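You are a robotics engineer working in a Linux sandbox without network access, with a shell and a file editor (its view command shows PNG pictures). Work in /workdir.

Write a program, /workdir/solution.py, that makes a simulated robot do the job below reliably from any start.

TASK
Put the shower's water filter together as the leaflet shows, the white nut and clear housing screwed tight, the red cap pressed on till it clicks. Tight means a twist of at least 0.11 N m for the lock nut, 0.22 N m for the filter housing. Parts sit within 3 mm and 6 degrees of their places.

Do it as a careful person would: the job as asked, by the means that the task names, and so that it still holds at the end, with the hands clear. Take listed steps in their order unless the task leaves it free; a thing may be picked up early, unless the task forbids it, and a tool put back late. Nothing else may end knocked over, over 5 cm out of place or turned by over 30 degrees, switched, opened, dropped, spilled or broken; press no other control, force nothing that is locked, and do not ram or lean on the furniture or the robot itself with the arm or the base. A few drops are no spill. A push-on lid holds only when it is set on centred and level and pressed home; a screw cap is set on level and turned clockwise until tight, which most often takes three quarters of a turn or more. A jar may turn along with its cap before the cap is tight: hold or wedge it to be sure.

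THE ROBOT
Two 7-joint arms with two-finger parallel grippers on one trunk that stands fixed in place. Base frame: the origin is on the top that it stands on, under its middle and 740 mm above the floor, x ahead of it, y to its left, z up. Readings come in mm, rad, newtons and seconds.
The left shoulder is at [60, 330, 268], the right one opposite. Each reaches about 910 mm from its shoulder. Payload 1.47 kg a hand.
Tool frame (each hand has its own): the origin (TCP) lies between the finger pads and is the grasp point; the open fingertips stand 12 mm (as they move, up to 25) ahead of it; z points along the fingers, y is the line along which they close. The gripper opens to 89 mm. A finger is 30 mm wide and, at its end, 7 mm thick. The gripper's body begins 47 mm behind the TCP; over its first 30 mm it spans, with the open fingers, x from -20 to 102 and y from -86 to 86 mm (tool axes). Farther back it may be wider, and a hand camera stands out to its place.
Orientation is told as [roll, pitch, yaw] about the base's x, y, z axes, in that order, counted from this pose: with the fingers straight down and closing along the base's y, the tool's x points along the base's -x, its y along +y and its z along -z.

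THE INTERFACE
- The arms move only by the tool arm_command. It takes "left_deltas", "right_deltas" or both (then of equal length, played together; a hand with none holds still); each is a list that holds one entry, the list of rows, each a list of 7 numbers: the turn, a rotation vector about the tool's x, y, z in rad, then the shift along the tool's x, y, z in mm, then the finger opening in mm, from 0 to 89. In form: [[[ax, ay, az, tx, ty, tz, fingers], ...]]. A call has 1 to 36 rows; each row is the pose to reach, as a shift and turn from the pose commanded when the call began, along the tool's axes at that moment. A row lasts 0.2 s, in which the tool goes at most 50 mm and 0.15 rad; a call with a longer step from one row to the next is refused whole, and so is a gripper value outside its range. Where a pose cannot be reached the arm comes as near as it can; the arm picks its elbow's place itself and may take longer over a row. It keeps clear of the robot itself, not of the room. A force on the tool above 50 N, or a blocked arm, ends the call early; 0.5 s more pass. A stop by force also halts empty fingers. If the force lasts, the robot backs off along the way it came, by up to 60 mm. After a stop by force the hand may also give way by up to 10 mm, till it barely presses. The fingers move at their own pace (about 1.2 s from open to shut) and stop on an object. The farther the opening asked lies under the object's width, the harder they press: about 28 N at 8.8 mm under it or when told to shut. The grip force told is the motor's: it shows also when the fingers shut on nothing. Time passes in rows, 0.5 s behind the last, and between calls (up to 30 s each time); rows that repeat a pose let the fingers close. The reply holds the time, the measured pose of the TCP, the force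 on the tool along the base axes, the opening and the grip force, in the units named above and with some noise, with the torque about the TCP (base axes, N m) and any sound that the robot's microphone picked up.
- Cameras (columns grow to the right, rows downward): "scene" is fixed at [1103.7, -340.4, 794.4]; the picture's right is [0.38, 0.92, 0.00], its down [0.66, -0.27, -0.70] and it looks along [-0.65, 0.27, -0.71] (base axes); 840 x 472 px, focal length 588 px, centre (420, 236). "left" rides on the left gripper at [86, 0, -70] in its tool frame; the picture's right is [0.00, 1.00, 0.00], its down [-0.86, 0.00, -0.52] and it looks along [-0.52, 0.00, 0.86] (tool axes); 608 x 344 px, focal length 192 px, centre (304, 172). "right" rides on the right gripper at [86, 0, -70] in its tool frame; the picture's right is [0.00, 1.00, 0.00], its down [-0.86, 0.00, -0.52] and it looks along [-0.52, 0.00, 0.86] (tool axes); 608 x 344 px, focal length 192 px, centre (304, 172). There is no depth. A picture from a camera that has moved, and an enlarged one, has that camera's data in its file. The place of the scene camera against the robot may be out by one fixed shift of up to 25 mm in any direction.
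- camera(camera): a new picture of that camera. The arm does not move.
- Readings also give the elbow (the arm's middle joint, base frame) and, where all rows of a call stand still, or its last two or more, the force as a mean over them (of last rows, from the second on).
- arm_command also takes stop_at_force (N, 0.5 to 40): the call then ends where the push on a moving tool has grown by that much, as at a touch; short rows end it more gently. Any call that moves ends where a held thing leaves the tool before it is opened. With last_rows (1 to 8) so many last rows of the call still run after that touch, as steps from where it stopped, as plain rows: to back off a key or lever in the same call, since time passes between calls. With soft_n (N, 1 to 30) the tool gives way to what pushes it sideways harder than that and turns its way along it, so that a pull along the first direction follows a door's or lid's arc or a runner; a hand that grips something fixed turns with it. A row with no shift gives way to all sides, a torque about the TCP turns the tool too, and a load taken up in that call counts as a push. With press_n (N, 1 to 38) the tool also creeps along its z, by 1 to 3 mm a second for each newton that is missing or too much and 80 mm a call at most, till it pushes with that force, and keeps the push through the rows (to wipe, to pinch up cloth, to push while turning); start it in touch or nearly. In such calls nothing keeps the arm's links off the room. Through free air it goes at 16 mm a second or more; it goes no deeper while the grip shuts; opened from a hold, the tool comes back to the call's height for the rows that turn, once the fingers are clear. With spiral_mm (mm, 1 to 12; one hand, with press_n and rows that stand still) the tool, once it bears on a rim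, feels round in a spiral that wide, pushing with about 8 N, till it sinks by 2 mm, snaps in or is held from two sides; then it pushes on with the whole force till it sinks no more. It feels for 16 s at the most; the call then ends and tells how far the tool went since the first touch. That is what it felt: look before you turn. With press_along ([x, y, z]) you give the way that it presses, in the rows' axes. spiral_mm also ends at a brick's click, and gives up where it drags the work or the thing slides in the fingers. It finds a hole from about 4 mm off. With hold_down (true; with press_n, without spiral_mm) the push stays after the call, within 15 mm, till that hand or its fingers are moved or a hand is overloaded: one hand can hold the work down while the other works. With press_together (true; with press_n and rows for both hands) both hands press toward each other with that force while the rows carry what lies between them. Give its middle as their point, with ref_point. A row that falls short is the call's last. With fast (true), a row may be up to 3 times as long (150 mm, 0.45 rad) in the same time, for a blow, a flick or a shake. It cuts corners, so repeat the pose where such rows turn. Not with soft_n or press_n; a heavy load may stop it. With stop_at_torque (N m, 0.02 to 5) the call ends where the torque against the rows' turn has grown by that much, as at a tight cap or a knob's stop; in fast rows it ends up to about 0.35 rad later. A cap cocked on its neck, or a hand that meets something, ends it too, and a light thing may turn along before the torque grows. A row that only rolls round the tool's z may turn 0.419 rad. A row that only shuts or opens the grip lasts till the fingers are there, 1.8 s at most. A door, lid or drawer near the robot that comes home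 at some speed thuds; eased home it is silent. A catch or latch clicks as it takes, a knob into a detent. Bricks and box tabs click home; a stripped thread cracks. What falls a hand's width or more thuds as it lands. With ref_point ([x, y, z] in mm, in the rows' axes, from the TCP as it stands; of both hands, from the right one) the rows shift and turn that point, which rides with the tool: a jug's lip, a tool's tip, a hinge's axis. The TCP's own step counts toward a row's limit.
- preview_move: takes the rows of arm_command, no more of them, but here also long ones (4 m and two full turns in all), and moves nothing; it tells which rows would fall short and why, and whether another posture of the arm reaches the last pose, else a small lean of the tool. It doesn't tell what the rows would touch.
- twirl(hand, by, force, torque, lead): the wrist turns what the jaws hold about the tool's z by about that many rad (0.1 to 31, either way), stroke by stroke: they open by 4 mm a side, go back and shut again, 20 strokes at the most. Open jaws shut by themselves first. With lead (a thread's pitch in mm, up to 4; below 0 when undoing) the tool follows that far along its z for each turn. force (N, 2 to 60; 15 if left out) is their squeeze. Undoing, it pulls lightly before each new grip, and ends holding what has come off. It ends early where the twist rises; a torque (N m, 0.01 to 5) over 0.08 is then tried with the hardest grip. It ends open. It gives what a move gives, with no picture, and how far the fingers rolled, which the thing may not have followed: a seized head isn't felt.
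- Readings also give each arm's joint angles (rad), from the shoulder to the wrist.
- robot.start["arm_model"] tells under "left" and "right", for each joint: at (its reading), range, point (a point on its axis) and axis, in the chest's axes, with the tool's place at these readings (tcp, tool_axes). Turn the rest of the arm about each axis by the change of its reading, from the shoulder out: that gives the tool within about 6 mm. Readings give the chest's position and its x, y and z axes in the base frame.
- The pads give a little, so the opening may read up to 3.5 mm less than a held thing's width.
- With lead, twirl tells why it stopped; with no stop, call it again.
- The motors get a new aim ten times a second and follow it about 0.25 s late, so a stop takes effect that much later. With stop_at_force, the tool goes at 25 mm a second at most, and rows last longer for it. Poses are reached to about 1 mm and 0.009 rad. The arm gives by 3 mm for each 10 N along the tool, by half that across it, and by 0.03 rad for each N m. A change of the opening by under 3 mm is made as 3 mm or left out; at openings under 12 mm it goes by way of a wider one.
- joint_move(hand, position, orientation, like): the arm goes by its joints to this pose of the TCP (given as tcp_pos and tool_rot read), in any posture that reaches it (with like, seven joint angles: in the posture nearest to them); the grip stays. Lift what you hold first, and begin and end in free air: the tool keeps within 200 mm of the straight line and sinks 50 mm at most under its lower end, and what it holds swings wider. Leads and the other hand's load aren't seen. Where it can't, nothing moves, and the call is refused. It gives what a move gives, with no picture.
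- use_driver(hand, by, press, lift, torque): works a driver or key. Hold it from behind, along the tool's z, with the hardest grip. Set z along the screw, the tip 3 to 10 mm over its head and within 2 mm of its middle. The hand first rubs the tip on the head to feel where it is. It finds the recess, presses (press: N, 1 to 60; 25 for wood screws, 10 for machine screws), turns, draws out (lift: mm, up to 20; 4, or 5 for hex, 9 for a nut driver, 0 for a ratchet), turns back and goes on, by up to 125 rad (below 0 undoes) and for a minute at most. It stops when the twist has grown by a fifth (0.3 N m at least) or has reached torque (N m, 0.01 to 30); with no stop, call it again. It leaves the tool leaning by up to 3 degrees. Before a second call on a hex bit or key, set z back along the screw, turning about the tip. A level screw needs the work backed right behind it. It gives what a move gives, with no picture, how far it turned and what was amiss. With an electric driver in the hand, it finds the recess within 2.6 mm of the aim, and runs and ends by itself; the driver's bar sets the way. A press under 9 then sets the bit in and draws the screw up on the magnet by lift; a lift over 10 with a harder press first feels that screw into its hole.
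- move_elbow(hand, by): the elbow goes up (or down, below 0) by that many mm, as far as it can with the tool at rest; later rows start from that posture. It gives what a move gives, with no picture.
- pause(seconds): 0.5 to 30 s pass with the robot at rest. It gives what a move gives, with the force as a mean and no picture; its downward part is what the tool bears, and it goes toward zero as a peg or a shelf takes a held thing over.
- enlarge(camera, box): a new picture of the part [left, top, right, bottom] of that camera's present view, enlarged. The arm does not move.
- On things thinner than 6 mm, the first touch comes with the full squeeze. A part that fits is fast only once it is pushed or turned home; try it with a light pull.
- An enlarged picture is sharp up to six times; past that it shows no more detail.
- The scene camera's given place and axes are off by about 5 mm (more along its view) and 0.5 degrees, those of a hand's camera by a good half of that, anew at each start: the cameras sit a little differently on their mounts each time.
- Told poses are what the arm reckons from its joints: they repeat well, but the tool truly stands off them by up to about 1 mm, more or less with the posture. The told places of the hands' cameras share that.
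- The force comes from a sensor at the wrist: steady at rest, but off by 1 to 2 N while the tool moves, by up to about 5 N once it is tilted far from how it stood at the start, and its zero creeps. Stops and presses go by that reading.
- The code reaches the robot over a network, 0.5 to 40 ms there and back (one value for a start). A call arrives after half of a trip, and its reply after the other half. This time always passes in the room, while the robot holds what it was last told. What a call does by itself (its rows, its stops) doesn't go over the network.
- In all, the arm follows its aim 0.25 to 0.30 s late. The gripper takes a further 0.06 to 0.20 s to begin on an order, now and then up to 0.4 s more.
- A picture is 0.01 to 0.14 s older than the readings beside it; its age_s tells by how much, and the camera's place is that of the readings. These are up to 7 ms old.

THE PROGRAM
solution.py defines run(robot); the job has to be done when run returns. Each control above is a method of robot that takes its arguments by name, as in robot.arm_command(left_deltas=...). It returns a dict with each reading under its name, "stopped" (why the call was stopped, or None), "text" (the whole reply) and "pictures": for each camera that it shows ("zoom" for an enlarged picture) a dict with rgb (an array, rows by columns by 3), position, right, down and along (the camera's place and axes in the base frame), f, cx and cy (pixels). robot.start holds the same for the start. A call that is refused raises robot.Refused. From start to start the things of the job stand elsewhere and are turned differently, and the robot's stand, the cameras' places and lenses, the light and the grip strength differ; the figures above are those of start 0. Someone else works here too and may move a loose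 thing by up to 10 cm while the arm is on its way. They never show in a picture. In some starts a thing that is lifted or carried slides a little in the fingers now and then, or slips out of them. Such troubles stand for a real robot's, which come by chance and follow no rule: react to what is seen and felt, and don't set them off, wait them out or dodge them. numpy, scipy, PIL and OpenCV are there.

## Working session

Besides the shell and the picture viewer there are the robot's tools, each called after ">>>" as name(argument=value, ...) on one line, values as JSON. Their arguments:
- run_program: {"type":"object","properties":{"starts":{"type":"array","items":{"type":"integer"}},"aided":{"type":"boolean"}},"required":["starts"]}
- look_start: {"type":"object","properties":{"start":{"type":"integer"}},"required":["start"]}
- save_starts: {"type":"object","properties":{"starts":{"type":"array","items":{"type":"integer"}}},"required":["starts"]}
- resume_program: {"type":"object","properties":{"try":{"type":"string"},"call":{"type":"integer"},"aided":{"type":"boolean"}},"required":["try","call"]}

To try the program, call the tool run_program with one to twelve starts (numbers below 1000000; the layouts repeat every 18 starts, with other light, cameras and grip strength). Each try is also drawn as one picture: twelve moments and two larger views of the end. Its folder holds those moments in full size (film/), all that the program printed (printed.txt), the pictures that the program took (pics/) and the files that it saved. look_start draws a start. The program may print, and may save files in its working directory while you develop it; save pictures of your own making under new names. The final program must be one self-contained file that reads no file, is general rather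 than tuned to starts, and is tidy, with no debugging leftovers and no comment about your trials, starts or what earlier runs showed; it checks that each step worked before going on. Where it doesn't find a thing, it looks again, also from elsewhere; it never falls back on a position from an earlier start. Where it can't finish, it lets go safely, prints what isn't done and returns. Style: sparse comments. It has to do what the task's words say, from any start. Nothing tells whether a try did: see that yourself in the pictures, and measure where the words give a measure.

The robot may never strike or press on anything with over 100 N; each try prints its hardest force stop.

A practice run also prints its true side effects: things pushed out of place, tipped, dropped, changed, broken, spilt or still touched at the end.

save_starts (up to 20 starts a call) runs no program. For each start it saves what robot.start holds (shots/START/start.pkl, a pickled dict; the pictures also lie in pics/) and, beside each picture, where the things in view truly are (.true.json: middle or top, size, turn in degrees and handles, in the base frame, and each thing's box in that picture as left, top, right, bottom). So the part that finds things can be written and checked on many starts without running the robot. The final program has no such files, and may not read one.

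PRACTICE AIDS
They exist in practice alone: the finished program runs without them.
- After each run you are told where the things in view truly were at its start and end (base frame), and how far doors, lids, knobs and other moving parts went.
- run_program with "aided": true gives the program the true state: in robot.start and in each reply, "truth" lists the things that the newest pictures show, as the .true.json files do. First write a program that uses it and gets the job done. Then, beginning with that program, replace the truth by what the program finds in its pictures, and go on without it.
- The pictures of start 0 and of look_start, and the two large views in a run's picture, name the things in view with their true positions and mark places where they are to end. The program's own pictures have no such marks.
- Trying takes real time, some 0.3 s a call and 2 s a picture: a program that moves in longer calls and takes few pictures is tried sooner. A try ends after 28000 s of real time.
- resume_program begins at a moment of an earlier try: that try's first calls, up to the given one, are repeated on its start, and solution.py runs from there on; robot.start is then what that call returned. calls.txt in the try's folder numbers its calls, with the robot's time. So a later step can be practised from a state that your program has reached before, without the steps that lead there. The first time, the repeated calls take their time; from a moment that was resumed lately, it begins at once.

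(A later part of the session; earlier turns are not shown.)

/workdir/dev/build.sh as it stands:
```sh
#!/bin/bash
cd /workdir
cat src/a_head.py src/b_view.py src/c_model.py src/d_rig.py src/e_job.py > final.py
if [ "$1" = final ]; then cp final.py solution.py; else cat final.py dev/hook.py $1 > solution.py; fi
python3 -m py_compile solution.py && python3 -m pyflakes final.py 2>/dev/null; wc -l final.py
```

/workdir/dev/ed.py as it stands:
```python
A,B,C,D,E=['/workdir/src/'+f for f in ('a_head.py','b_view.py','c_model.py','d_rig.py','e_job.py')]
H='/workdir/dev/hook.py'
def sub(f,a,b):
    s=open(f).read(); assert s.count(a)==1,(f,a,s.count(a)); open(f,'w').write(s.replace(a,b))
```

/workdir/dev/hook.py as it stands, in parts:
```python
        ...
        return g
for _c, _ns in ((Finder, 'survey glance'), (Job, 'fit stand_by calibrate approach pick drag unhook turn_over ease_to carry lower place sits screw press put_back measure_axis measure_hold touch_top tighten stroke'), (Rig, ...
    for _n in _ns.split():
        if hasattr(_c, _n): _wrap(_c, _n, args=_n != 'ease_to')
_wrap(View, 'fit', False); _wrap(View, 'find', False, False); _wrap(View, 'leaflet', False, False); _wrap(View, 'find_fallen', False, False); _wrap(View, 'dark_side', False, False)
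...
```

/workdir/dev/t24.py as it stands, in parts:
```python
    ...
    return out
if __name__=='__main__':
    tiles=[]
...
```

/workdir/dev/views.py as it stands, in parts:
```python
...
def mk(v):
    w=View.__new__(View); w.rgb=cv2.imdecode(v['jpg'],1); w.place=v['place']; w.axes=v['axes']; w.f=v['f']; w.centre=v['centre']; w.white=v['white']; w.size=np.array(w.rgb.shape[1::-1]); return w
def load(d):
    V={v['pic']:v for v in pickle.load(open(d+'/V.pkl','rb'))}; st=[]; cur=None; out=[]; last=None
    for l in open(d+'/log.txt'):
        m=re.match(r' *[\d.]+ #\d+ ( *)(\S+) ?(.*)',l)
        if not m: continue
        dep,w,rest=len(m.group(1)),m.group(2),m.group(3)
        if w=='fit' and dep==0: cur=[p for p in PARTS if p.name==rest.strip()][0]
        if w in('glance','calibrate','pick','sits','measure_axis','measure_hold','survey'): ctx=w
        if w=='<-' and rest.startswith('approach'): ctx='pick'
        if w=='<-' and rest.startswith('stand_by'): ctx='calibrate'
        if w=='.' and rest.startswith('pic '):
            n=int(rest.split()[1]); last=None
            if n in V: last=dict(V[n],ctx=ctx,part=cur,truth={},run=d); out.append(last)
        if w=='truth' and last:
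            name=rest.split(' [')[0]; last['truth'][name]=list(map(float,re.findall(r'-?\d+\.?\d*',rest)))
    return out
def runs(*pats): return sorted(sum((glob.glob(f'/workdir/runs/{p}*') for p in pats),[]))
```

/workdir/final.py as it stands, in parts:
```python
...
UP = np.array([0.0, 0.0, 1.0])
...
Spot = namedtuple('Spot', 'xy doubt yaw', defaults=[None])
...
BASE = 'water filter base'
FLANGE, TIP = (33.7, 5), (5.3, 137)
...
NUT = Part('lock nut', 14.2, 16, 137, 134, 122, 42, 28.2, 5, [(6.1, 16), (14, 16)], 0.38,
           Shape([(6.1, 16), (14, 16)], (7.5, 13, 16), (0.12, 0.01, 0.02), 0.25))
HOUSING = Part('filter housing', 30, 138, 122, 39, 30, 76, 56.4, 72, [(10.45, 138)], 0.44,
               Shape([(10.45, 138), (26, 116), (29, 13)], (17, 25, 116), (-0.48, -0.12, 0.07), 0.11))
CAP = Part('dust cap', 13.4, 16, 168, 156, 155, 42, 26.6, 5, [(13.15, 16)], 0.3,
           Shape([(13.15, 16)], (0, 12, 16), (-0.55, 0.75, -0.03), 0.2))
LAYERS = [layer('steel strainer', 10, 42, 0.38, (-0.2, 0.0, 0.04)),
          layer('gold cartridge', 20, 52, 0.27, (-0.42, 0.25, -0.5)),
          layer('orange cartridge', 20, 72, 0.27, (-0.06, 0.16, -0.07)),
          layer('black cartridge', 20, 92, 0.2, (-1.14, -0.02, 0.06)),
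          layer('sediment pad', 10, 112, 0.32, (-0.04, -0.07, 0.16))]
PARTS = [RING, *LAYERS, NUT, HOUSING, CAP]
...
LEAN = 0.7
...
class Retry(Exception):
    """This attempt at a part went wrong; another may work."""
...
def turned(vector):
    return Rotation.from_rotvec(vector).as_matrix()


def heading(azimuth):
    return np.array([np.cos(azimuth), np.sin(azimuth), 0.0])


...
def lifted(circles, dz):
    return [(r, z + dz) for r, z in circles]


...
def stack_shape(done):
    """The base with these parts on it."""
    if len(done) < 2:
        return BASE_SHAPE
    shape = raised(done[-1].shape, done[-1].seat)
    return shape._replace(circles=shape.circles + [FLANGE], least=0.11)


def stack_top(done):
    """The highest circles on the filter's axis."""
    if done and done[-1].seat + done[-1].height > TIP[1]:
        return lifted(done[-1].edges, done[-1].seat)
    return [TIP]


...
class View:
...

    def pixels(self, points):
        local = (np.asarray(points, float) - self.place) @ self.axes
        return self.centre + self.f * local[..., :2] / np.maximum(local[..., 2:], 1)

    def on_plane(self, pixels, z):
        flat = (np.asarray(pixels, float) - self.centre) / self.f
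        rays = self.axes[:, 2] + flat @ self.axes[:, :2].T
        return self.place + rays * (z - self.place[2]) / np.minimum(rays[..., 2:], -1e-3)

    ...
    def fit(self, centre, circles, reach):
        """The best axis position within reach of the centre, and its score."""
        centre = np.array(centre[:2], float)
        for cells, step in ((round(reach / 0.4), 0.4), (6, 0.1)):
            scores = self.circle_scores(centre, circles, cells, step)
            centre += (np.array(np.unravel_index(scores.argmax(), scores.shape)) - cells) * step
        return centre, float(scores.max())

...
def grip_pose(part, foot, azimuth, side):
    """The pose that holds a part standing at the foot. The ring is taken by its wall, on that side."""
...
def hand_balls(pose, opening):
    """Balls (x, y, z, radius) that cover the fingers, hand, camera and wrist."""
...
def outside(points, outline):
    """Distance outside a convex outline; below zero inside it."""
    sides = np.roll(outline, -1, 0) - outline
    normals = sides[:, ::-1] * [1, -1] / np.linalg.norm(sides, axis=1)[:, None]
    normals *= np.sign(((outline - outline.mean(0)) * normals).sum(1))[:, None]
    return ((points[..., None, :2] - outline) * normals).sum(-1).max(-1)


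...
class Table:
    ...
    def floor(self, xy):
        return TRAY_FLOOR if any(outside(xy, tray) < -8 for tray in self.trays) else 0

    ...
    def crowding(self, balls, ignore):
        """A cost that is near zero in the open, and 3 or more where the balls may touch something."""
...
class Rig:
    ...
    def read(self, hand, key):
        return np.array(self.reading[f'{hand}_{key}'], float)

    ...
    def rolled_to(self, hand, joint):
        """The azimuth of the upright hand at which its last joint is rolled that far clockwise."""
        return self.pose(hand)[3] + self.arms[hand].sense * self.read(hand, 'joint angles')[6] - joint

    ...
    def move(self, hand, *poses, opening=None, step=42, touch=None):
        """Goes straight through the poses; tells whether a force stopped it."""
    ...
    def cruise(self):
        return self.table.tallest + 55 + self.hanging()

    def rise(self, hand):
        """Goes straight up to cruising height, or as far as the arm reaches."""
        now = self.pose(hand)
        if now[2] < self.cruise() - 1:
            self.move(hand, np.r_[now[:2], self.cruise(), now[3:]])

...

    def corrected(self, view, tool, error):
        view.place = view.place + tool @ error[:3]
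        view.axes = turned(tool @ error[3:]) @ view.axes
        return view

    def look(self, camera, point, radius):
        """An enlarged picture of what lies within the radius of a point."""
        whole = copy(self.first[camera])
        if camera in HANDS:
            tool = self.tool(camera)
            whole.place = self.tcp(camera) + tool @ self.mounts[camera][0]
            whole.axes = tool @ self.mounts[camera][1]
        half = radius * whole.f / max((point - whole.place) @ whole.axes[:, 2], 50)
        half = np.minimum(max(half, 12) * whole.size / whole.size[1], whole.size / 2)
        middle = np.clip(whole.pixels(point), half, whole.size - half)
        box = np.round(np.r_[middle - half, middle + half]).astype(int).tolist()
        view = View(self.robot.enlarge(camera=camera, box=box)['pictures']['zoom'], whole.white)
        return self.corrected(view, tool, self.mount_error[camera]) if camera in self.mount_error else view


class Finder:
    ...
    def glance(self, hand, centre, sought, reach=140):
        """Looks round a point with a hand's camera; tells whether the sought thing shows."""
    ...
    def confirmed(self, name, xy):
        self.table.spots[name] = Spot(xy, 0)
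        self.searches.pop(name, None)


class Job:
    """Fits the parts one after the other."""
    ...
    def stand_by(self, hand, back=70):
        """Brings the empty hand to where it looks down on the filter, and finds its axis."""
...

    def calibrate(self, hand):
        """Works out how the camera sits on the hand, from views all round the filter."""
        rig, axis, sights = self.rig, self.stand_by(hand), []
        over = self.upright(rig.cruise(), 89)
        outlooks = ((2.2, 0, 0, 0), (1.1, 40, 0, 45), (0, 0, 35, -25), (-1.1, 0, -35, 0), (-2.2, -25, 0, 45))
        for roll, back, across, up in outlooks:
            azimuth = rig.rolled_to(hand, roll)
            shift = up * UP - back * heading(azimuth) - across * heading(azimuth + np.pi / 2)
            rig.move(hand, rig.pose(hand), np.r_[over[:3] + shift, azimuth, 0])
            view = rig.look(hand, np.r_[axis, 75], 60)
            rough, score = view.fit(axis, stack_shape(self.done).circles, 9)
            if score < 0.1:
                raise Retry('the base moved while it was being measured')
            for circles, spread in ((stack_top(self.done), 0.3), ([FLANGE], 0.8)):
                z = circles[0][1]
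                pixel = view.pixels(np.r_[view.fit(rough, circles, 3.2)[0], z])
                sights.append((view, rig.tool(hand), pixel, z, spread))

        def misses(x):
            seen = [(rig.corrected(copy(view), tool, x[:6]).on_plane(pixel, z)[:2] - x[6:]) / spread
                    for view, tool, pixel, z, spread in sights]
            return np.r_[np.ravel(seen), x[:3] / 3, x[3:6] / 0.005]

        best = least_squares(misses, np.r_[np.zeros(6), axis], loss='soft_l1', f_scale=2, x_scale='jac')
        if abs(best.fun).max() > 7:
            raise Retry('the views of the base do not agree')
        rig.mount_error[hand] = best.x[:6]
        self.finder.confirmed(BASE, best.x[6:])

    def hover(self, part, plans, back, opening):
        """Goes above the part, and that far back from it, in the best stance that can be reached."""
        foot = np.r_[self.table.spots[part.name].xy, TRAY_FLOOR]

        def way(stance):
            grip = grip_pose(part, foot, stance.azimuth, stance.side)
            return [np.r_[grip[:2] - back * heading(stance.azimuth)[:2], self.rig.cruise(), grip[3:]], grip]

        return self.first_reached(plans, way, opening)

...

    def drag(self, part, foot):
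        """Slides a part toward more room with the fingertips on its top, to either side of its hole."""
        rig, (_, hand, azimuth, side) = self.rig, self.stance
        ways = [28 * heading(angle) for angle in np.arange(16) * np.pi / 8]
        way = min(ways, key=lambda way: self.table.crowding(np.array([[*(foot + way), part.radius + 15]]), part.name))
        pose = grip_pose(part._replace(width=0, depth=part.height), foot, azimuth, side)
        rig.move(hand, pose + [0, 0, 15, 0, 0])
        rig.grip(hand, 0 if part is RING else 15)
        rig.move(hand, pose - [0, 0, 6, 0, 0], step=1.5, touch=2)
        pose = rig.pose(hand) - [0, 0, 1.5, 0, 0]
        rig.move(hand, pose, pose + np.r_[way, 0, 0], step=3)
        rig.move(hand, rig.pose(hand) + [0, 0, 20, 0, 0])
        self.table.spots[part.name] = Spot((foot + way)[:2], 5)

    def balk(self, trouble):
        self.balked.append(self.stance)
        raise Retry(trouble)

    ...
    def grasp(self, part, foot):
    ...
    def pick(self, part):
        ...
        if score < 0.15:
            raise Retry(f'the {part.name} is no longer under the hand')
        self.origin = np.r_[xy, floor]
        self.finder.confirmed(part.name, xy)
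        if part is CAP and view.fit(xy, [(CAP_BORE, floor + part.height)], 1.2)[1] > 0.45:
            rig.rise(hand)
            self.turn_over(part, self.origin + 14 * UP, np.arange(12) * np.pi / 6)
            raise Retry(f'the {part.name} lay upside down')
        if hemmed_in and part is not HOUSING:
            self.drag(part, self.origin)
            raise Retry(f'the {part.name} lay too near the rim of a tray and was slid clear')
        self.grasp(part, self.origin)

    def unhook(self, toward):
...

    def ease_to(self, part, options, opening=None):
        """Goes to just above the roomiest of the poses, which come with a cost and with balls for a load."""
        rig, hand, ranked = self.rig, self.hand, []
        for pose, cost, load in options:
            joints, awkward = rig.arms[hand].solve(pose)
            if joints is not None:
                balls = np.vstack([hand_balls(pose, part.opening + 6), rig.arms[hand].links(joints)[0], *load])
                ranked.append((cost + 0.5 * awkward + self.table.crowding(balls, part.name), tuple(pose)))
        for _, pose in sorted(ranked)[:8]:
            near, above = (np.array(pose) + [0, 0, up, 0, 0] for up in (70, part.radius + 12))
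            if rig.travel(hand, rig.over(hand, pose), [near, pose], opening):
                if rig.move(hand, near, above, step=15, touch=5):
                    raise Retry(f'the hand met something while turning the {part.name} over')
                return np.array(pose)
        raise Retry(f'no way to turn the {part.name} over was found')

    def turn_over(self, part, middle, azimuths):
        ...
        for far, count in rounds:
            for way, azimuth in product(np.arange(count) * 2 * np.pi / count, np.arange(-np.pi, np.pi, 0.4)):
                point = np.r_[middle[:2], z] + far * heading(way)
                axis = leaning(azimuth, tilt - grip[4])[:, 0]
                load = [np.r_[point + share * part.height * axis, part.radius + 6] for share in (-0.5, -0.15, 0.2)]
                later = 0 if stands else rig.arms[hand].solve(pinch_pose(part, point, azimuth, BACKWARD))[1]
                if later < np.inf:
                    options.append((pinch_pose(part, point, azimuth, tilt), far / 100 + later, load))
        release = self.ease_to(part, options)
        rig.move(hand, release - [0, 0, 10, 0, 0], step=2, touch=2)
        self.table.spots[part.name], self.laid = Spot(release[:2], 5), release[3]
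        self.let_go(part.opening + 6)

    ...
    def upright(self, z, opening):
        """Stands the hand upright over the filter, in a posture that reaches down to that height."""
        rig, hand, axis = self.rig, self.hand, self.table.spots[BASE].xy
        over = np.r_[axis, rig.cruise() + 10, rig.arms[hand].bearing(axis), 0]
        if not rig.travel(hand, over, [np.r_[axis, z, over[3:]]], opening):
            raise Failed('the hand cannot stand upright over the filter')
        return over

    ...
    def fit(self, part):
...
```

```bash
cd /workdir; cat > /tmp/p.py <<'EOF'
from ed import *
s=open(E).read()
i=s.index("    def drag(self, part, foot):"); j=s.index("    def balk(self, trouble):")
s=s[:i]+'''    def drag(self, part, foot):
        """Slides a part toward more room, with the corner of one finger in its hole."""
        rig, hand, hook, options = self.rig, self.hand, part._replace(width=26, depth=part.height - 3.5), []
        for toward, side in product(np.arange(16) * np.pi / 8, (-1, 1)):
            room = self.table.crowding(np.array([[*(foot + 28 * heading(toward)), part.radius + 15]]), part.name)
            between = foot + (hook.width / 2 + 3.5) * heading(toward)
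            options.append((grip_pose(hook, between, toward + side * np.pi / 2, 0), room, []))
        pose = self.ease_to(part, options, hook.width)
        lateral = heading(pose[3] + np.pi / 2)
        way = 28 * np.sign((pose[:3] - foot) @ lateral) * lateral
        rig.move(hand, pose, step=3, touch=2)
        rig.move(hand, rig.pose(hand) + np.r_[way, 0, 0], step=3, touch=8)
        rig.move(hand, rig.pose(hand) - np.r_[way / 20, 0, 0])
        rig.rise(hand)
        self.table.spots[part.name] = Spot((foot + way)[:2], 5)

'''+s[j:]
open(E,'w').write(s)
sub(E,"""        if hemmed_in and part is not HOUSING:
""","""        if hemmed_in and part in (*LAYERS, NUT):
""")
sub(E,"""        self.grasp(part, self.origin)
""","""        self.grasp(part._replace(depth=10.5) if hemmed_in and part is CAP else part, self.origin)
""")
sub(E,"""    def ease_to(self, part, options, opening=None):""","""    def ease_to(self, part, options, opening):""")
sub(E,"""np.vstack([hand_balls(pose, part.opening + 6), rig""","""np.vstack([hand_balls(pose, opening), rig""")
sub(E,"""[near, pose], opening):""","""[near, pose], None if rig.held else opening):""")
sub(E,"""f'the hand met something while turning the {part.name} over'""","""f'the hand met something on its way down with or to the {part.name}'""")
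sub(E,"""f'no way to turn the {part.name} over was found'""","""f'no way to shift the {part.name} was found'""")
sub(E,"""release = self.ease_to(part, options)""","""release = self.ease_to(part, options, part.opening + 6)""")
sub(E,"""f'the hand met something on its way down with or to the {part.name}'""","""f'the hand met something while shifting the {part.name}'""")
EOF
cd dev && PYTHONPATH=. python3 /tmp/p.py && cd ..
cat > dev/x6.py <<'EOF'
def _DEV(job):
    rig=job.rig; hand=job.hand='right'; part=LAYERS[4]; job.done+=PARTS[:5]
    rig.mount_error[hand]=np.zeros(6)
    job.table.spots[BASE]=Spot(np.array([507.,-176]),0)
    xy=np.array([175.2,-123.9]); az=2.28
    def see(xy):
        rig.rise(hand)
        job.finder.glance(hand,xy,part.name); xy=job.table.spots[part.name].xy; az=rig.pose(hand)[3]
        rig.move(hand, np.r_[grip_pose(part, np.r_[xy,0], az, 0)[:2],205,az,LEAN], grip_pose(part, np.r_[xy,4+32], az, 0), opening=54)
        v=rig.look(hand,np.r_[xy,14],35); return v.fit(xy,lifted(part.edges,4),10)[0]
    xy=see(xy)
    for k,err in enumerate(((0,0),(1,0),(0,1),(-1,0),(0,-1),(1.2,1.2),(-1.2,1.2))):
        t0=_S['t']
        job.drag(part,np.r_[xy+err,4])
        want=job.table.spots[part.name].xy-xy-err
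        new=see(xy+want); d=new-xy; xy=new
        print(f'err {err} want {want.round(0)} moved {d.round(1)} at {xy.round(0)} t {_S["t"]-t0:.0f}')
EOF
dev/build.sh dev/x6.py
```

```text
1429 final.py
```

>>> resume_program(try="035_start103", call=191)

```text
start 103: the program ran to its end; ended at 271 s after 16 calls; force stops 0; side effects: none; picture: runs/037_start103/film.png
truly, at the start (base frame, mm): water filter base middle [507.0, -177.0, 69.0], turned -39.0 degrees; sealing ring middle [656.0, -206.0, 14.0], turned 93.0 degrees; steel strainer middle [330.0, -139.0, 9.0], turned 89.0 degrees; gold cartridge middle [210.0, -204.0, 14.0], turned -3.0 degrees; orange cartridge middle [255.0, -138.0, 14.0], turned 89.0 degrees; black cartridge middle [329.0, -219.0, 14.0], turned 89.0 degrees; sediment pad middle [160.0, -115.0, 9.0], turned -104.0 degrees; lock nut middle [627.0, -127.0, 12.0], turned 93.0 degrees; filter housing middle [765.0, -144.0, 73.0], turned 93.0 degrees; dust cap middle [690.0, -123.0, 12.0], turned 93.0 degrees; filter leaflet middle [671.0, 143.0, 133.0], turned -11.0 degrees; small red t-shirt middle [296.0, 146.0, 11.0], its own corners (two of the hem, then the upper outer ends) [[269.0, 255.0, 12.0], [343.0, 255.0, 8.0], [362.0, 176.0, 9.0], [231.0, 174.0, 11.0]], the middle of its top edge [291.0, 258.0, 8.0], 27% lying open; filter layer tray middle [254.0, -178.0, 7.0], turned -1.0 degrees; filter housing tray middle [704.0, -168.0, 7.0], turned 3.0 degrees
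truly, at the end (base frame, mm): water filter base middle [507.0, -176.0, 69.0], turned -38.0 degrees; sealing ring middle [508.0, -176.0, 27.0], turned 84.0 degrees; steel strainer middle [508.0, -176.0, 47.0], turned 81.0 degrees; gold cartridge middle [507.0, -176.0, 62.0], turned -10.0 degrees; orange cartridge middle [508.0, -176.0, 82.0], turned 86.0 degrees; black cartridge middle [507.0, -176.0, 102.0], turned 86.0 degrees; sediment pad middle [177.0, -128.0, 9.0], turned -112.0 degrees; lock nut middle [627.0, -127.0, 12.0], turned 93.0 degrees; filter housing middle [765.0, -144.0, 73.0], turned 93.0 degrees; dust cap middle [690.0, -123.0, 12.0], turned 93.0 degrees; filter layer tray middle [254.0, -178.0, 7.0], turned -1.0 degrees; small red t-shirt middle [296.0, 146.0, 11.0], its own corners (two of the hem, then the upper outer ends) [[269.0, 255.0, 12.0], [343.0, 255.0, 8.0], [362.0, 176.0, 9.0], [231.0, 174.0, 11.0]], the middle of its top edge [291.0, 258.0, 8.0], 27% lying open
resumed; arm_model True
Traceback (most recent call last):
  File "solution.py", line 1501, in run
    _DEV(job) if '_DEV' in globals() else job.run()
    ~~~~^^^^^
  File "solution.py", line 1534, in _DEV
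    new=see(xy+want); d=new-xy; xy=new
  File "solution.py", line 1526, in see
    job.finder.glance(hand,xy,part.name); xy=job.table.spots[part.name].xy; az=rig.pose(hand)[3]
                                             ~~~~~~~~~~~~~~~^^^^^^^^^^^
KeyError: 'sediment pad'

t 270.7 real 30 cpu 1
```

```bash
cd /workdir; cut -c1-230 runs/037_start103/log.txt | head -40; ls runs/037_start103/pics | tail -3
```

```text
 248.2 #1   . pic 1 {camera:scene} 
 248.2 #2   . pic 2 {camera:left} 
 248.2 #3   . pic 3 {camera:right} 
 249.9 #4   . arm r 5  [176.100,-127.900,204.900] F [0.500,0.300,0.200] M 0.040 w 53.600 j [1.36, -1.28, -0.93, 2.91, -0.21, 1.16, -1.31]  
 249.9 #4 glance right [175.2, -123.9] sediment pad
 249.9 #5    . pic 4 {camera:right, box:[128,115,482,315]} 
 249.9 #5  find -> {sediment :[[179.2, -124.9],0.591]}
 249.9 #5 <- glance True
 252.0 #6   . arm r 6  [183.000,-128.800,66.500] F [0.200,0.300,0.700] M 0.040 w 53.600 j [1.52, -0.91, -1.48, 3.03, -0.46, 0.67, -1.59]  
 252.0 #7   . pic 5 {camera:right, box:[228,178,379,263]} 
 252.0 #7 fit [179.2, -124.9] [[6.400,14],[19.450,14],[21.050,14]] 10 -> [[178.4, -125.0],0.508]
 252.0 #7 drag sediment pad [178.4, -125.0, 4.0]
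 252.0 #7  ease_to
 253.8 #9     . arm r 5  [182.300,-128.200,205.000] F [0.600,0.300,0.600] M 0.050 w 53.600 j [1.38, -1.25, -0.94, 2.89, -0.21, 1.16, -1.31]  
 256.6 #10     . arm r 11  [190.000,-138.500,204.900] F [0.200,0.700,0.500] M 0.030 w 25.600 j [2.01, -1.03, -0.95, 2.55, -0.46, 1.57, -2.02]  
 256.6 #10   travel -> True
 262.6 #11     . arm r 11 {stop_at_f:5} [189.400,-137.700,72.300] F [0.800,1.200,1.000] M 0.070 w 25.600 j [2.36, -0.95, -1.63, 2.5, -0.56, 1.38, -2.17]  
 262.6 #11  <- ease_to [189.34, -138.33, 39.13, 3.53, 0.7]
 265.8 #12    . arm r 12 {stop_at_f:2} [188.600,-138.000,41.700] F [0.900,1.000,0.800] M 0.040 w 25.600 j [2.43, -0.97, -1.75, 2.5, -0.62, 1.32, -2.17] stopped in row 12 (right hand): the force on the tool changed by as much as wa
 268.3 #13    . arm r 10 {stop_at_f:8} [198.800,-164.600,41.700] F [0.800,1.100,1.100] M 0.060 w 25.600 j [2.33, -0.96, -1.73, 2.53, -0.64, 1.35, -2.22]  
 269.1 #14    . arm r 1  [199.400,-162.900,41.800] F [1.000,1.100,0.900] M 0.050 w 25.600 j [2.33, -0.96, -1.74, 2.52, -0.64, 1.35, -2.22]  
 270.7 #15    . arm r 5  [198.800,-163.000,206.100] F [0.900,1.200,0.900] M 0.050 w 25.600 j [2.11, -0.95, -1.21, 2.39, -0.32, 1.74, -2.16]  
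 270.7 #15 glance right [189.12, -150.87] sediment pad
 270.7 #16    . pic 6 {camera:right, box:[138,114,492,314]} 
 270.7 #16  find -> {}
 270.7 #16 <- glance False
 270.7 #16 Traceback (most recent call last):
  File "solution.py", line 1501, in run
    _DEV(job) if '_DEV' in globals() else job.run()
    ~~~~^^^^^
  File "solution.py", line 1534, in _DEV
    new=see(xy+want); d=new-xy; xy=new
  File "solution.py", line 1526, in see
    job.finder.glance(hand,xy,part.name); xy=job.table.spots[part.name].xy; az=rig.pose(hand)[3]
                                             ~~~~~~~~~~~~~~~^^^^^^^^^^^
KeyError: 'sediment pad'

 270.7 #16 mount {right:[0.0, 0.0, 0.0, 0.0, 0.0, 0.0]}
229_zoom.png
239_zoom.json
239_zoom.png
```

```bash
cd /workdir; tail -1 runs/035_start103/log.txt; M=$(tail -1 runs/035_start103/log.txt | sed 's/.*right:\(\[[^]]*\]\).*/\1/'); sed -i "s/np.zeros(6)/np.array($M)*[1,1,1,1e-3,1e-3,1e-3]/; s/        rig.rise(hand)$/        rig.rise(hand); rig.grip(hand,89)/" dev/x6.py; head -8 dev/x6.py; dev/build.sh dev/x6.py
```

```text
 588.9 #397 mount {right:[-0.74, -0.33, 4.95, 6.03, 0.32, 1.25]}
def _DEV(job):
    rig=job.rig; hand=job.hand='right'; part=LAYERS[4]; job.done+=PARTS[:5]
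    rig.mount_error[hand]=np.array([-0.74, -0.33, 4.95, 6.03, 0.32, 1.25])*[1,1,1,1e-3,1e-3,1e-3]
    job.table.spots[BASE]=Spot(np.array([507.,-176]),0)
    xy=np.array([175.2,-123.9]); az=2.28
    def see(xy):
        rig.rise(hand); rig.grip(hand,89)
        job.finder.glance(hand,xy,part.name); xy=job.table.spots[part.name].xy; az=rig.pose(hand)[3]
1429 final.py
```

>>> resume_program(try="035_start103", call=191)

```text
start 103: the program ran to its end; ended at 402 s after 92 calls; force stops 0; side effects: none; picture: runs/038_start103/film.png
truly, at the start (base frame, mm): water filter base middle [507.0, -177.0, 69.0], turned -39.0 degrees; sealing ring middle [656.0, -206.0, 14.0], turned 93.0 degrees; steel strainer middle [330.0, -139.0, 9.0], turned 89.0 degrees; gold cartridge middle [210.0, -204.0, 14.0], turned -3.0 degrees; orange cartridge middle [255.0, -138.0, 14.0], turned 89.0 degrees; black cartridge middle [329.0, -219.0, 14.0], turned 89.0 degrees; sediment pad middle [160.0, -115.0, 9.0], turned -104.0 degrees; lock nut middle [627.0, -127.0, 12.0], turned 93.0 degrees; filter housing middle [765.0, -144.0, 73.0], turned 93.0 degrees; dust cap middle [690.0, -123.0, 12.0], turned 93.0 degrees; filter leaflet middle [671.0, 143.0, 133.0], turned -11.0 degrees; small red t-shirt middle [296.0, 146.0, 11.0], its own corners (two of the hem, then the upper outer ends) [[269.0, 255.0, 12.0], [343.0, 255.0, 8.0], [362.0, 176.0, 9.0], [231.0, 174.0, 11.0]], the middle of its top edge [291.0, 258.0, 8.0], 27% lying open; filter layer tray middle [254.0, -178.0, 7.0], turned -1.0 degrees; filter housing tray middle [704.0, -168.0, 7.0], turned 3.0 degrees
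truly, at the end (base frame, mm): water filter base middle [507.0, -176.0, 69.0], turned -38.0 degrees; sealing ring middle [508.0, -176.0, 27.0], turned 84.0 degrees; steel strainer middle [508.0, -176.0, 47.0], turned 81.0 degrees; gold cartridge middle [507.0, -176.0, 62.0], turned -10.0 degrees; orange cartridge middle [508.0, -176.0, 82.0], turned 86.0 degrees; black cartridge middle [507.0, -176.0, 102.0], turned 86.0 degrees; sediment pad middle [219.0, -155.0, 9.0], turned -117.0 degrees; lock nut middle [627.0, -127.0, 12.0], turned 93.0 degrees; filter housing middle [765.0, -144.0, 73.0], turned 93.0 degrees; dust cap middle [690.0, -123.0, 12.0], turned 93.0 degrees; filter layer tray middle [254.0, -178.0, 7.0], turned -1.0 degrees; small red t-shirt middle [296.0, 146.0, 11.0], its own corners (two of the hem, then the upper outer ends) [[269.0, 255.0, 12.0], [343.0, 255.0, 8.0], [362.0, 176.0, 9.0], [231.0, 174.0, 11.0]], the middle of its top edge [291.0, 258.0, 8.0], 27% lying open
resumed; arm_model True
err (0, 0) want [ 11. -26.] moved [ 10.6 -23.1] at [ 186. -147.] t 22
err (1, 0) want [ 11. -26.] moved [ 11.5 -22.8] at [ 197. -170.] t 21
err (0, 1) want [20. 20.] moved [18.3 17.3] at [ 216. -152.] t 22
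err (-1, 0) want [-20. -20.] moved [-16.7 -18.8] at [ 199. -171.] t 21
err (0, -1) want [20. 20.] moved [18.3 15.6] at [ 217. -155.] t 21
err (1.2, 1.2) want [-20. -20.] moved [-15.2 -17.8] at [ 202. -173.] t 21
err (-1.2, 1.2) want [20. 20.] moved [17.1 17.8] at [ 219. -155.] t 21
t 401.9 real 187 cpu 4
```

```bash
cd /workdir; cat > dev/t26.py <<'EOF'
import sys; sys.path.insert(0,'/workdir/dev')
from views import *
from multiprocessing import Pool
def corrected(view, tool, error):
    view=copy(view); view.place = view.place + tool @ error[:3]; view.axes = turned(tool @ error[3:]) @ view.axes; return view
def solve(views, axis, done, rounds):
    x=np.r_[np.zeros(6),axis]; out=[]
    for reach,fine in rounds:
        sights=[]; sc=[]
        for view,tool in views:
            seen=corrected(view,tool,x[:6])
            rough,score=seen.fit(x[6:],stack_shape(done).circles,reach); sc.append(score)
            for circles,spread in ((stack_top(done),0.3),([FLANGE],0.8)):
                z=circles[0][1]
                sights.append((view,tool,seen.pixels(np.r_[seen.fit(rough,circles,fine)[0],z]),z,spread))
        def misses(x):
            seen=[(corrected(view,tool,x[:6]).on_plane(pixel,z)[:2]-x[6:])/spread for view,tool,pixel,z,spread in sights]
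            return np.r_[np.ravel(seen),x[:3]/3,x[3:6]/0.005]
        best=least_squares(misses,x,loss='soft_l1',f_scale=2,x_scale='jac'); x=best.x
        out.append(f"[res {abs(best.fun[:-6]).max():4.1f} sc {min(sc):.2f} {np.round(x[:6]*[1,1,1,1e3,1e3,1e3],1).tolist()} {x[6:].round(1).tolist()}]")
    return out
def one(d):
    vs=[v for v in load(d) if v['ctx']=='calibrate']; o=[]
    for k in range(0,len(vs)-4,5):
        g=vs[k:k+5]; done=PARTS[:PARTS.index(g[0]['part'])]
        o.append(f"{d[-12:]} {g[0]['camera'][0]} n{len(done)} "+'\n                      '.join(solve([(mk(v),v['tool']) for v in g],g[0]['point'][:2],done,((9,3.2),(3,2),(2,2))))+' '+str(g[0]['truth'].get(BASE,[''])[:2]))
    return '\n'.join(o)
if __name__=='__main__':
    with Pool(8) as p: print('\n'.join(p.map(one,runs('035','030'))))
EOF
nproc; python3 dev/t26.py
```

```text
2
/030_start38 r n0 [res  1.9 sc 0.28 [1.3, -0.6, -4.4, 2.5, -3.5, 1.5] [459.2, -2.3]]
                      [res  2.3 sc 0.39 [1.4, -0.3, -4.3, 4.0, -4.7, 0.7] [459.2, -2.2]]
                      [res  1.0 sc 0.40 [1.2, -0.2, -4.3, 3.6, -3.7, 2.0] [459.3, -2.3]] [460.0, -3.0]
/030_start39 r n0 [res  1.4 sc 0.30 [2.5, 1.7, -3.6, -0.4, 1.3, -0.6] [458.9, -145.5]]
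                      [res  1.1 sc 0.34 [2.3, 1.3, -3.2, -1.8, 0.8, -3.6] [458.9, -145.3]]
                      [res  1.1 sc 0.33 [2.3, 1.5, -3.3, -1.4, 0.9, -2.8] [458.9, -145.4]] [460.0, -146.0]
/030_start44 r n0 [res  0.7 sc 0.33 [-3.1, -0.8, 2.7, -0.9, 1.8, 1.2] [484.3, -112.5]]
                      [res  0.8 sc 0.40 [-3.4, -0.7, 2.8, -0.9, 3.4, 2.0] [484.3, -112.5]]
                      [res  0.9 sc 0.41 [-3.5, -0.8, 2.7, -1.3, 3.7, 1.9] [484.3, -112.5]] [484.0, -112.0]
/030_start44 l n0 [res  1.3 sc 0.27 [-2.2, -0.3, 3.9, -1.0, 2.5, 0.6] [484.8, -110.7]]
                      [res  0.8 sc 0.35 [-2.5, -0.2, 3.8, -0.9, 4.9, 0.7] [484.8, -110.7]]
                      [res  0.8 sc 0.37 [-2.6, -0.2, 3.8, -0.9, 5.3, 0.8] [484.8, -110.7]] [484.0, -112.0]
/030_start45 r n0 [res  4.9 sc 0.25 [-4.0, 1.2, 4.7, 1.5, -0.4, -1.7] [488.8, -163.7]]
                      [res  0.6 sc 0.41 [-4.2, 0.8, 4.8, -1.3, 0.3, -1.2] [488.8, -163.7]]
                      [res  0.6 sc 0.43 [-4.1, 0.8, 4.6, -1.5, 0.2, -0.7] [488.8, -163.7]] [489.0, -164.0]
/030_start48 r n0 [res  0.7 sc 0.33 [-0.8, 2.4, 3.1, -3.9, -0.8, 1.9] [519.7, 156.7]]
                      [res  1.5 sc 0.38 [-0.8, 2.4, 2.8, -3.8, 0.6, 0.9] [519.7, 156.7]]
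                      [res  1.5 sc 0.39 [-0.7, 2.4, 2.8, -3.9, 0.5, 0.9] [519.7, 156.7]] [519.0, 157.0]
/030_start48 l n7 [res  1.3 sc 0.42 [2.3, 1.2, -5.3, 6.7, 9.1, -2.5] [525.0, 160.0]]
                      [res  1.4 sc 0.48 [3.1, 1.2, -5.4, 5.3, 7.7, 0.1] [525.1, 159.8]]
                      [res  1.3 sc 0.46 [2.6, 1.4, -4.8, 7.0, 8.5, -2.7] [525.0, 159.9]] [525.0, 158.0]
/030_start49 r n0 [res  0.8 sc 0.36 [-0.8, 0.7, -0.3, -4.4, -0.9, 2.3] [507.1, -176.6]]
                      [res  1.1 sc 0.36 [-1.0, 0.8, -0.5, -4.5, 0.4, 2.5] [507.1, -176.6]]
                      [res  1.2 sc 0.35 [-1.0, 0.7, -0.4, -4.5, 0.2, 1.9] [507.1, -176.6]] [507.0, -177.0]
/030_start50 r n0 [res  1.6 sc 0.33 [-2.0, -0.5, -1.4, -1.1, 1.7, -1.0] [528.8, -122.5]]
                      [res  1.3 sc 0.32 [-1.9, -0.3, -0.9, -0.5, -0.1, -0.6] [528.9, -122.4]]
                      [res  0.9 sc 0.34 [-2.1, -0.5, -1.1, -1.1, 1.5, -1.3] [528.8, -122.5]] [528.0, -123.0]
/030_start50 l n1 [res  1.3 sc 0.32 [0.5, 0.9, 2.7, 4.6, -4.1, -2.8] [530.8, -121.7]]
                      [res  0.7 sc 0.42 [0.1, 1.2, 2.6, 5.5, -2.0, -2.0] [530.7, -121.6]]
                      [res  0.7 sc 0.41 [-0.0, 0.9, 2.8, 4.8, -1.8, -2.6] [530.8, -121.6]] [531.0, -123.0]
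/030_start52 r n0 [res  1.0 sc 0.25 [3.6, 1.7, -4.0, 3.7, 5.8, 0.0] [476.1, -134.6]]
                      [res  0.9 sc 0.39 [3.5, 1.5, -3.6, 2.1, 5.0, 0.4] [476.1, -134.5]]
                      [res  0.8 sc 0.38 [3.5, 1.5, -3.5, 2.3, 5.0, -0.4] [476.1, -134.6]] [475.0, -134.0]
/030_start53 r n0 [res  0.7 sc 0.35 [-0.8, -0.0, 0.7, 3.7, 0.8, 1.9] [533.1, -19.4]]
                      [res  0.8 sc 0.37 [-0.8, -0.0, 0.6, 3.5, 1.1, 2.1] [533.1, -19.4]]
                      [res  0.9 sc 0.37 [-0.8, -0.1, 0.6, 3.4, 1.2, 1.9] [533.1, -19.4]] [533.0, -20.0]
/030_start54 r n0 [res  1.8 sc 0.27 [1.0, -0.5, 3.3, 0.6, 2.7, -5.6] [443.6, -149.7]]
                      [res  0.9 sc 0.40 [0.9, -0.2, 3.3, 1.7, 3.6, -3.8] [443.6, -149.7]]
                      [res  0.8 sc 0.40 [1.0, -0.2, 3.4, 1.6, 2.7, -3.6] [443.6, -149.7]] [444.0, -150.0]
/030_start55 l n0 [res  0.9 sc 0.33 [1.9, -1.2, -1.1, 4.6, 2.8, 1.1] [485.1, -106.5]]
                      [res  1.1 sc 0.32 [1.9, -1.4, -1.0, 4.1, 2.6, -0.5] [485.2, -106.5]]
                      [res  1.0 sc 0.32 [2.0, -1.4, -1.0, 3.9, 2.3, 0.1] [485.2, -106.5]] [484.0, -107.0]
/030_start55 r n1 [res  1.3 sc 0.42 [2.3, -2.2, -0.4, 3.7, 2.0, 0.8] [482.7, -106.3]]
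                      [res  1.0 sc 0.45 [2.1, -2.3, -0.4, 2.6, 3.1, 1.3] [482.7, -106.3]]
                      [res  0.9 sc 0.45 [2.2, -2.3, -0.5, 2.4, 3.1, 1.5] [482.7, -106.3]] [483.0, -106.0]
/030_start66 l n0 [res  2.9 sc 0.20 [1.5, -1.8, 6.4, 1.3, -1.9, -2.4] [520.9, 157.3]]
                      [res  0.9 sc 0.33 [1.0, -1.7, 6.4, 1.7, 0.7, -2.8] [520.9, 157.4]]
                      [res  0.8 sc 0.35 [1.0, -1.6, 6.3, 1.9, 0.8, -2.7] [520.9, 157.3]] [519.0, 157.0]
/030_start66 r n1 [res  1.2 sc 0.35 [0.3, 2.8, -4.1, 2.2, 1.1, -1.1] [518.2, 156.4]]
                      [res  0.9 sc 0.41 [0.6, 2.8, -4.1, 3.0, -0.3, -2.3] [518.2, 156.5]]
                      [res  0.8 sc 0.41 [0.7, 2.9, -4.2, 3.2, -0.7, -1.9] [518.2, 156.5]] [519.0, 156.0]
035_start100 r n0 [res  1.4 sc 0.24 [3.1, 0.5, -7.0, 1.6, 5.0, 1.1] [489.8, -180.3]]
                      [res  1.7 sc 0.35 [4.2, 0.2, -6.6, 0.6, 0.6, -0.6] [489.9, -180.4]]
                      [res  1.5 sc 0.33 [4.4, 0.3, -6.9, 0.8, 0.2, 0.0] [489.9, -180.5]] ['']
035_start101 r n0 [res  1.4 sc 0.23 [-3.2, 4.1, 2.3, 1.5, -2.4, -0.9] [486.4, -118.6]]
                      [res  1.1 sc 0.31 [-3.4, 4.0, 2.2, 0.9, -1.2, -0.9] [486.3, -118.7]]
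                      [res  0.9 sc 0.32 [-3.6, 3.9, 2.3, 0.6, -0.9, -1.1] [486.3, -118.7]] ['']
035_start102 l n0 [res  1.5 sc 0.30 [-1.0, 0.4, -0.4, 5.9, -4.9, 3.9] [519.4, 156.3]]
                      [res  1.7 sc 0.34 [-1.2, 0.1, -0.5, 4.2, -3.6, 3.3] [519.4, 156.3]]
                      [res  1.6 sc 0.32 [-1.3, 0.2, -0.5, 4.3, -3.5, 3.8] [519.4, 156.3]] ['']
035_start102 r n2 [res  1.3 sc 0.35 [-1.2, 0.4, 0.6, 4.5, -1.2, -0.6] [516.3, 159.5]]
                      [res  1.6 sc 0.34 [-1.4, 0.3, 0.4, 3.9, 0.1, -0.6] [516.3, 159.5]]
                      [res  0.8 sc 0.34 [-1.3, 0.3, 0.6, 4.0, -0.8, -0.6] [516.3, 159.5]] ['']
035_start103 r n0 [res  1.5 sc 0.23 [-0.7, -0.4, 5.0, 5.3, -0.1, 0.9] [507.4, -177.1]]
                      [res  1.0 sc 0.35 [-0.8, -0.6, 4.6, 3.8, 2.0, 1.8] [507.3, -177.1]]
                      [res  1.0 sc 0.35 [-0.7, -0.6, 4.5, 3.7, 1.6, 2.3] [507.3, -177.1]] ['']
035_start104 r n0 [res  0.9 sc 0.22 [5.1, 1.1, -5.2, 1.3, 6.2, 0.4] [529.2, -122.8]]
                      [res  1.1 sc 0.35 [5.4, 0.8, -5.1, 0.3, 4.5, -0.9] [529.2, -122.7]]
                      [res  0.9 sc 0.34 [5.3, 0.8, -5.0, 0.5, 4.8, -1.3] [529.2, -122.7]] ['']
035_start105 r n0 [res  0.8 sc 0.29 [2.6, -0.8, -4.1, 0.9, 1.6, 0.5] [459.6, -164.0]]
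                      [res  1.0 sc 0.33 [2.9, -1.4, -4.0, -2.6, -0.5, 1.3] [459.7, -164.1]]
                      [res  1.0 sc 0.35 [2.9, -1.3, -4.0, -2.2, -0.4, 1.4] [459.7, -164.1]] ['']
035_start106 r n0 [res  0.7 sc 0.39 [-2.0, 0.3, 1.5, 1.5, -0.3, 1.5] [475.9, -134.9]]
                      [res  0.8 sc 0.41 [-1.9, 0.8, 1.3, 3.7, 0.0, 2.4] [475.9, -135.0]]
                      [res  0.8 sc 0.43 [-1.9, 0.6, 1.4, 2.9, -0.3, 2.7] [475.9, -135.0]] ['']
035_start107 l n0 [res  0.9 sc 0.26 [2.2, -2.8, 2.5, 0.7, -1.6, -1.8] [532.8, -19.0]]
                      [res  0.8 sc 0.36 [2.2, -2.9, 2.5, 0.1, -1.1, -1.9] [532.8, -19.1]]
                      [res  0.7 sc 0.36 [2.1, -3.1, 2.5, -0.4, -0.9, -2.1] [532.8, -19.0]] ['']
035_start107 r n1 [res  7.3 sc 0.23 [-6.6, -1.1, 10.0, -4.8, -0.6, 1.7] [531.1, -19.1]]
                      [res  0.7 sc 0.43 [-6.6, -0.5, 9.5, -1.3, 0.8, 1.3] [531.3, -19.0]]
                      [res  1.0 sc 0.44 [-6.5, -0.2, 9.5, 0.1, 0.2, 1.9] [531.4, -19.0]] ['']
035_start107 r n1 [res  4.1 sc 0.23 [-5.8, 0.4, 8.2, 1.7, -2.1, 4.9] [531.1, -19.1]]
                      [res  0.8 sc 0.35 [-5.6, -0.5, 9.4, 0.0, -4.0, -1.2] [531.4, -19.0]]
                      [res  1.1 sc 0.44 [-5.9, -0.7, 9.4, -1.2, -2.8, -1.1] [531.4, -19.0]] ['']
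035_start107 r n1 [res  4.4 sc 0.23 [-6.1, 0.2, 8.9, 0.8, -0.5, 6.1] [531.5, -19.1]]
                      [res  0.7 sc 0.43 [-5.8, -0.4, 9.2, -1.9, -2.2, 2.3] [531.6, -19.0]]
                      [res  0.5 sc 0.45 [-5.7, -0.5, 9.2, -1.9, -2.9, 2.4] [531.5, -19.0]] ['']
035_start108 r n0 [res  0.9 sc 0.31 [1.7, 0.5, 1.6, -4.3, 1.6, 1.6] [443.1, -151.9]]
                      [res  1.2 sc 0.34 [1.4, 0.4, 1.5, -5.3, 3.2, 1.5] [443.1, -151.9]]
                      [res  1.1 sc 0.35 [1.4, 0.4, 1.6, -5.2, 3.0, 1.8] [443.1, -151.9]] ['']
035_start109 r n0 [res  1.3 sc 0.35 [-0.2, 2.5, 0.3, -0.2, 2.8, -0.4] [485.1, -106.8]]
                      [res  1.2 sc 0.34 [-0.2, 2.4, 0.4, -0.7, 2.6, -0.6] [485.1, -106.8]]
                      [res  1.1 sc 0.34 [-0.2, 2.4, 0.4, -0.7, 2.8, -0.2] [485.1, -106.8]] ['']
035_start110 r n0 [res  0.6 sc 0.29 [1.9, 2.2, 2.0, 0.7, -3.6, -0.0] [459.3, -2.2]]
                      [res  0.8 sc 0.34 [1.4, 2.2, 2.2, 1.6, -1.8, -0.9] [459.2, -2.2]]
                      [res  0.9 sc 0.34 [1.4, 2.2, 2.1, 1.7, -1.5, -0.9] [459.2, -2.2]] ['']
035_start111 r n0 [res  1.0 sc 0.29 [-0.6, 1.4, -3.5, 0.9, 3.6, 0.6] [459.5, -145.9]]
                      [res  1.8 sc 0.41 [-0.7, 1.4, -3.3, 0.4, 3.3, 0.1] [459.5, -145.8]]
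                      [res  0.7 sc 0.41 [-0.8, 1.4, -3.2, 0.7, 3.7, 0.5] [459.5, -145.9]] ['']
```

```bash
cd /workdir; cat > /tmp/p.py <<'EOF'
from ed import *
s=open(E).read()
i=s.index("    def calibrate(self, hand):"); j=s.index("    def hover(self, part")
s=s[:i]+'''    def refine(self, views, guess, reach):
        """A better guess at a camera's mount error and the filter's axis, and its worst miss."""
        sights = []
        for view, tool in views:
            seen = view.remounted(tool, guess[:6])
            rough, score = seen.fit(guess[6:], stack_shape(self.done).circles, reach)
            if score < 0.1:
                raise Retry('the base was lost from view while it was being measured')
            for circles, spread in ((stack_top(self.done), 0.3), ([FLANGE], 0.8)):
                z = circles[0][1]
                pixel = seen.pixels(np.r_[seen.fit(rough, circles, 1.6 + reach / 7)[0], z])
                sights.append((view, tool, pixel, z, spread))

        def misses(x):
            offsets = [(view.remounted(tool, x[:6]).on_plane(pixel, z)[:2] - x[6:]) / spread
                       for view, tool, pixel, z, spread in sights]
            return np.r_[np.ravel(offsets), x[:3] / 3, x[3:6] / 0.005]

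        best = least_squares(misses, guess, loss='soft_l1', f_scale=2, x_scale='jac')
        return best.x, abs(best.fun).max()

    def calibrate(self, hand):
        """Works out how the camera sits on the hand, from views all round the filter."""
        rig, axis, views = self.rig, self.stand_by(hand), []
        over = self.upright(rig.cruise(), 89)
        outlooks = ((2.2, 0, 0, 0), (1.1, 40, 0, 45), (0, 0, 35, -25), (-1.1, 0, -35, 0), (-2.2, -25, 0, 45))
        for roll, back, across, up in outlooks:
            azimuth = rig.rolled_to(hand, roll)
            shift = up * UP - back * heading(azimuth) - across * heading(azimuth + np.pi / 2)
            rig.move(hand, rig.pose(hand), np.r_[over[:3] + shift, azimuth, 0])
            views.append((rig.look(hand, np.r_[axis, 75], 60), rig.tool(hand)))
        guess = np.r_[np.zeros(6), axis]
        for reach in (14, 3):
            guess, worst = self.refine(views, guess, reach)
        if worst > 7:
            raise Retry('the views of the base do not agree')
        rig.mount_error[hand] = guess[:6]
        self.finder.confirmed(BASE, guess[6:])

'''+s[j:]
open(E,'w').write(s)
sub(D,'''    def corrected(self, view, tool, error):
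        view.place = view.place + tool @ error[:3]
        view.axes = turned(tool @ error[3:]) @ view.axes
        return view

''','')
sub(D,"return self.corrected(view, tool, self.mount_error[camera]) if","return view.remounted(tool, self.mount_error[camera]) if")
sub(B,'''    def pixels(self, points):
''','''    def remounted(self, tool, error):
        """The same picture, its camera shifted and turned by an error given in the tool's axes."""
        view = copy(self)
        view.place = self.place + tool @ error[:3]
        view.axes = turned(tool @ error[3:]) @ self.axes
        return view

    def pixels(self, points):
''')
sub(C,"outside(xy, tray) < -8 for","outside(xy, tray) < 6 for")
sub(H,"stand_by calibrate approach","stand_by calibrate refine approach")
sub(H,"args=_n != 'ease_to'","args=_n not in ('ease_to', 'refine')")
EOF
cd dev && PYTHONPATH=. python3 /tmp/p.py && cd .. && dev/build.sh
cat > dev/t27.py <<'EOF'
import sys; sys.path.insert(0,'/workdir/dev')
from views import *
for d in runs('035','030'):
    vs=[v for v in load(d) if v['ctx']=='calibrate']
    for k in range(0,len(vs)-4,5):
        g=vs[k:k+5]; j=Job.__new__(Job); j.done=PARTS[:PARTS.index(g[0]['part'])]
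        x=np.r_[np.zeros(6),g[0]['point'][:2]]
        for reach in (14,3): x,w=j.refine([(mk(v),v['tool']) for v in g],x,reach)
        print(d[-8:],g[0]['camera'][0],f'{w:.1f}',np.round(x*[1,1,1,1e3,1e3,1e3,1,1],1).tolist())
EOF
python3 dev/t27.py
```

```text
1441 final.py
_start38 r 2.3 [1.4, -0.3, -4.3, 4.0, -4.7, 0.7, 459.2, -2.2]
_start39 r 1.1 [2.3, 1.3, -3.2, -1.8, 0.8, -3.6, 458.9, -145.3]
_start44 r 1.1 [-3.4, -0.7, 2.8, -0.9, 3.4, 2.0, 484.3, -112.5]
_start44 l 1.3 [-2.5, -0.2, 3.8, -0.9, 4.9, 0.7, 484.8, -110.7]
_start45 r 1.6 [-4.2, 0.8, 4.8, -1.3, 0.3, -1.2, 488.8, -163.7]
_start48 r 1.5 [-0.8, 2.4, 2.8, -3.8, 0.6, 0.9, 519.7, 156.7]
_start48 l 1.8 [3.1, 1.2, -5.4, 5.3, 7.7, 0.1, 525.1, 159.8]
_start49 r 1.1 [-1.0, 0.8, -0.5, -4.5, 0.4, 2.5, 507.1, -176.6]
_start50 r 1.3 [-1.9, -0.3, -0.9, -0.5, -0.1, -0.6, 528.9, -122.4]
_start50 l 1.1 [0.1, 1.2, 2.6, 5.5, -2.0, -2.0, 530.7, -121.6]
_start52 r 1.2 [3.5, 1.5, -3.6, 2.1, 5.0, 0.4, 476.1, -134.5]
_start53 r 0.8 [-0.8, -0.0, 0.6, 3.5, 1.1, 2.1, 533.1, -19.4]
_start54 r 1.1 [0.9, -0.2, 3.3, 1.7, 3.6, -3.8, 443.6, -149.7]
_start55 l 1.1 [1.9, -1.4, -1.0, 4.1, 2.6, -0.5, 485.2, -106.5]
_start55 r 1.0 [2.1, -2.3, -0.4, 2.6, 3.1, 1.3, 482.7, -106.3]
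_start66 l 2.1 [1.0, -1.7, 6.4, 1.7, 0.7, -2.8, 520.9, 157.4]
_start66 r 1.4 [0.6, 2.8, -4.1, 3.0, -0.3, -2.3, 518.2, 156.5]
start100 r 2.2 [4.0, 0.3, -6.6, 1.2, 1.2, -0.7, 489.9, -180.4]
start101 r 1.3 [-3.4, 4.0, 2.2, 0.9, -1.2, -0.9, 486.3, -118.7]
start102 l 1.7 [-1.2, 0.1, -0.5, 4.2, -3.6, 3.3, 519.4, 156.3]
start102 r 1.6 [-1.4, 0.3, 0.4, 3.9, 0.1, -0.6, 516.3, 159.5]
start103 r 1.5 [-0.8, -0.6, 4.6, 3.8, 2.0, 1.8, 507.3, -177.1]
start104 r 1.8 [5.4, 0.8, -5.1, 0.3, 4.5, -0.9, 529.2, -122.7]
start105 r 1.3 [2.9, -1.4, -4.0, -2.6, -0.5, 1.3, 459.7, -164.1]
start106 r 0.8 [-1.9, 0.8, 1.3, 3.7, 0.0, 2.4, 475.9, -135.0]
start107 l 1.0 [2.2, -2.9, 2.5, 0.1, -1.1, -1.9, 532.8, -19.1]
start107 r 3.2 [-6.6, -0.5, 9.5, -1.3, 0.8, 1.3, 531.3, -19.0]
start107 r 3.1 [-5.8, -0.5, 9.4, 0.1, -3.6, -1.2, 531.4, -19.0]
start107 r 3.1 [-5.8, -0.4, 9.2, -1.9, -2.2, 2.3, 531.6, -19.0]
start108 r 1.2 [1.4, 0.4, 1.5, -5.3, 3.2, 1.5, 443.1, -151.9]
start109 r 1.2 [-0.2, 2.4, 0.4, -0.7, 2.6, -0.6, 485.1, -106.8]
start110 r 0.8 [1.4, 2.2, 2.2, 1.6, -1.8, -0.9, 459.2, -2.2]
start111 r 1.8 [-0.7, 1.4, -3.3, 0.4, 3.3, 0.1, 459.5, -145.8]
```

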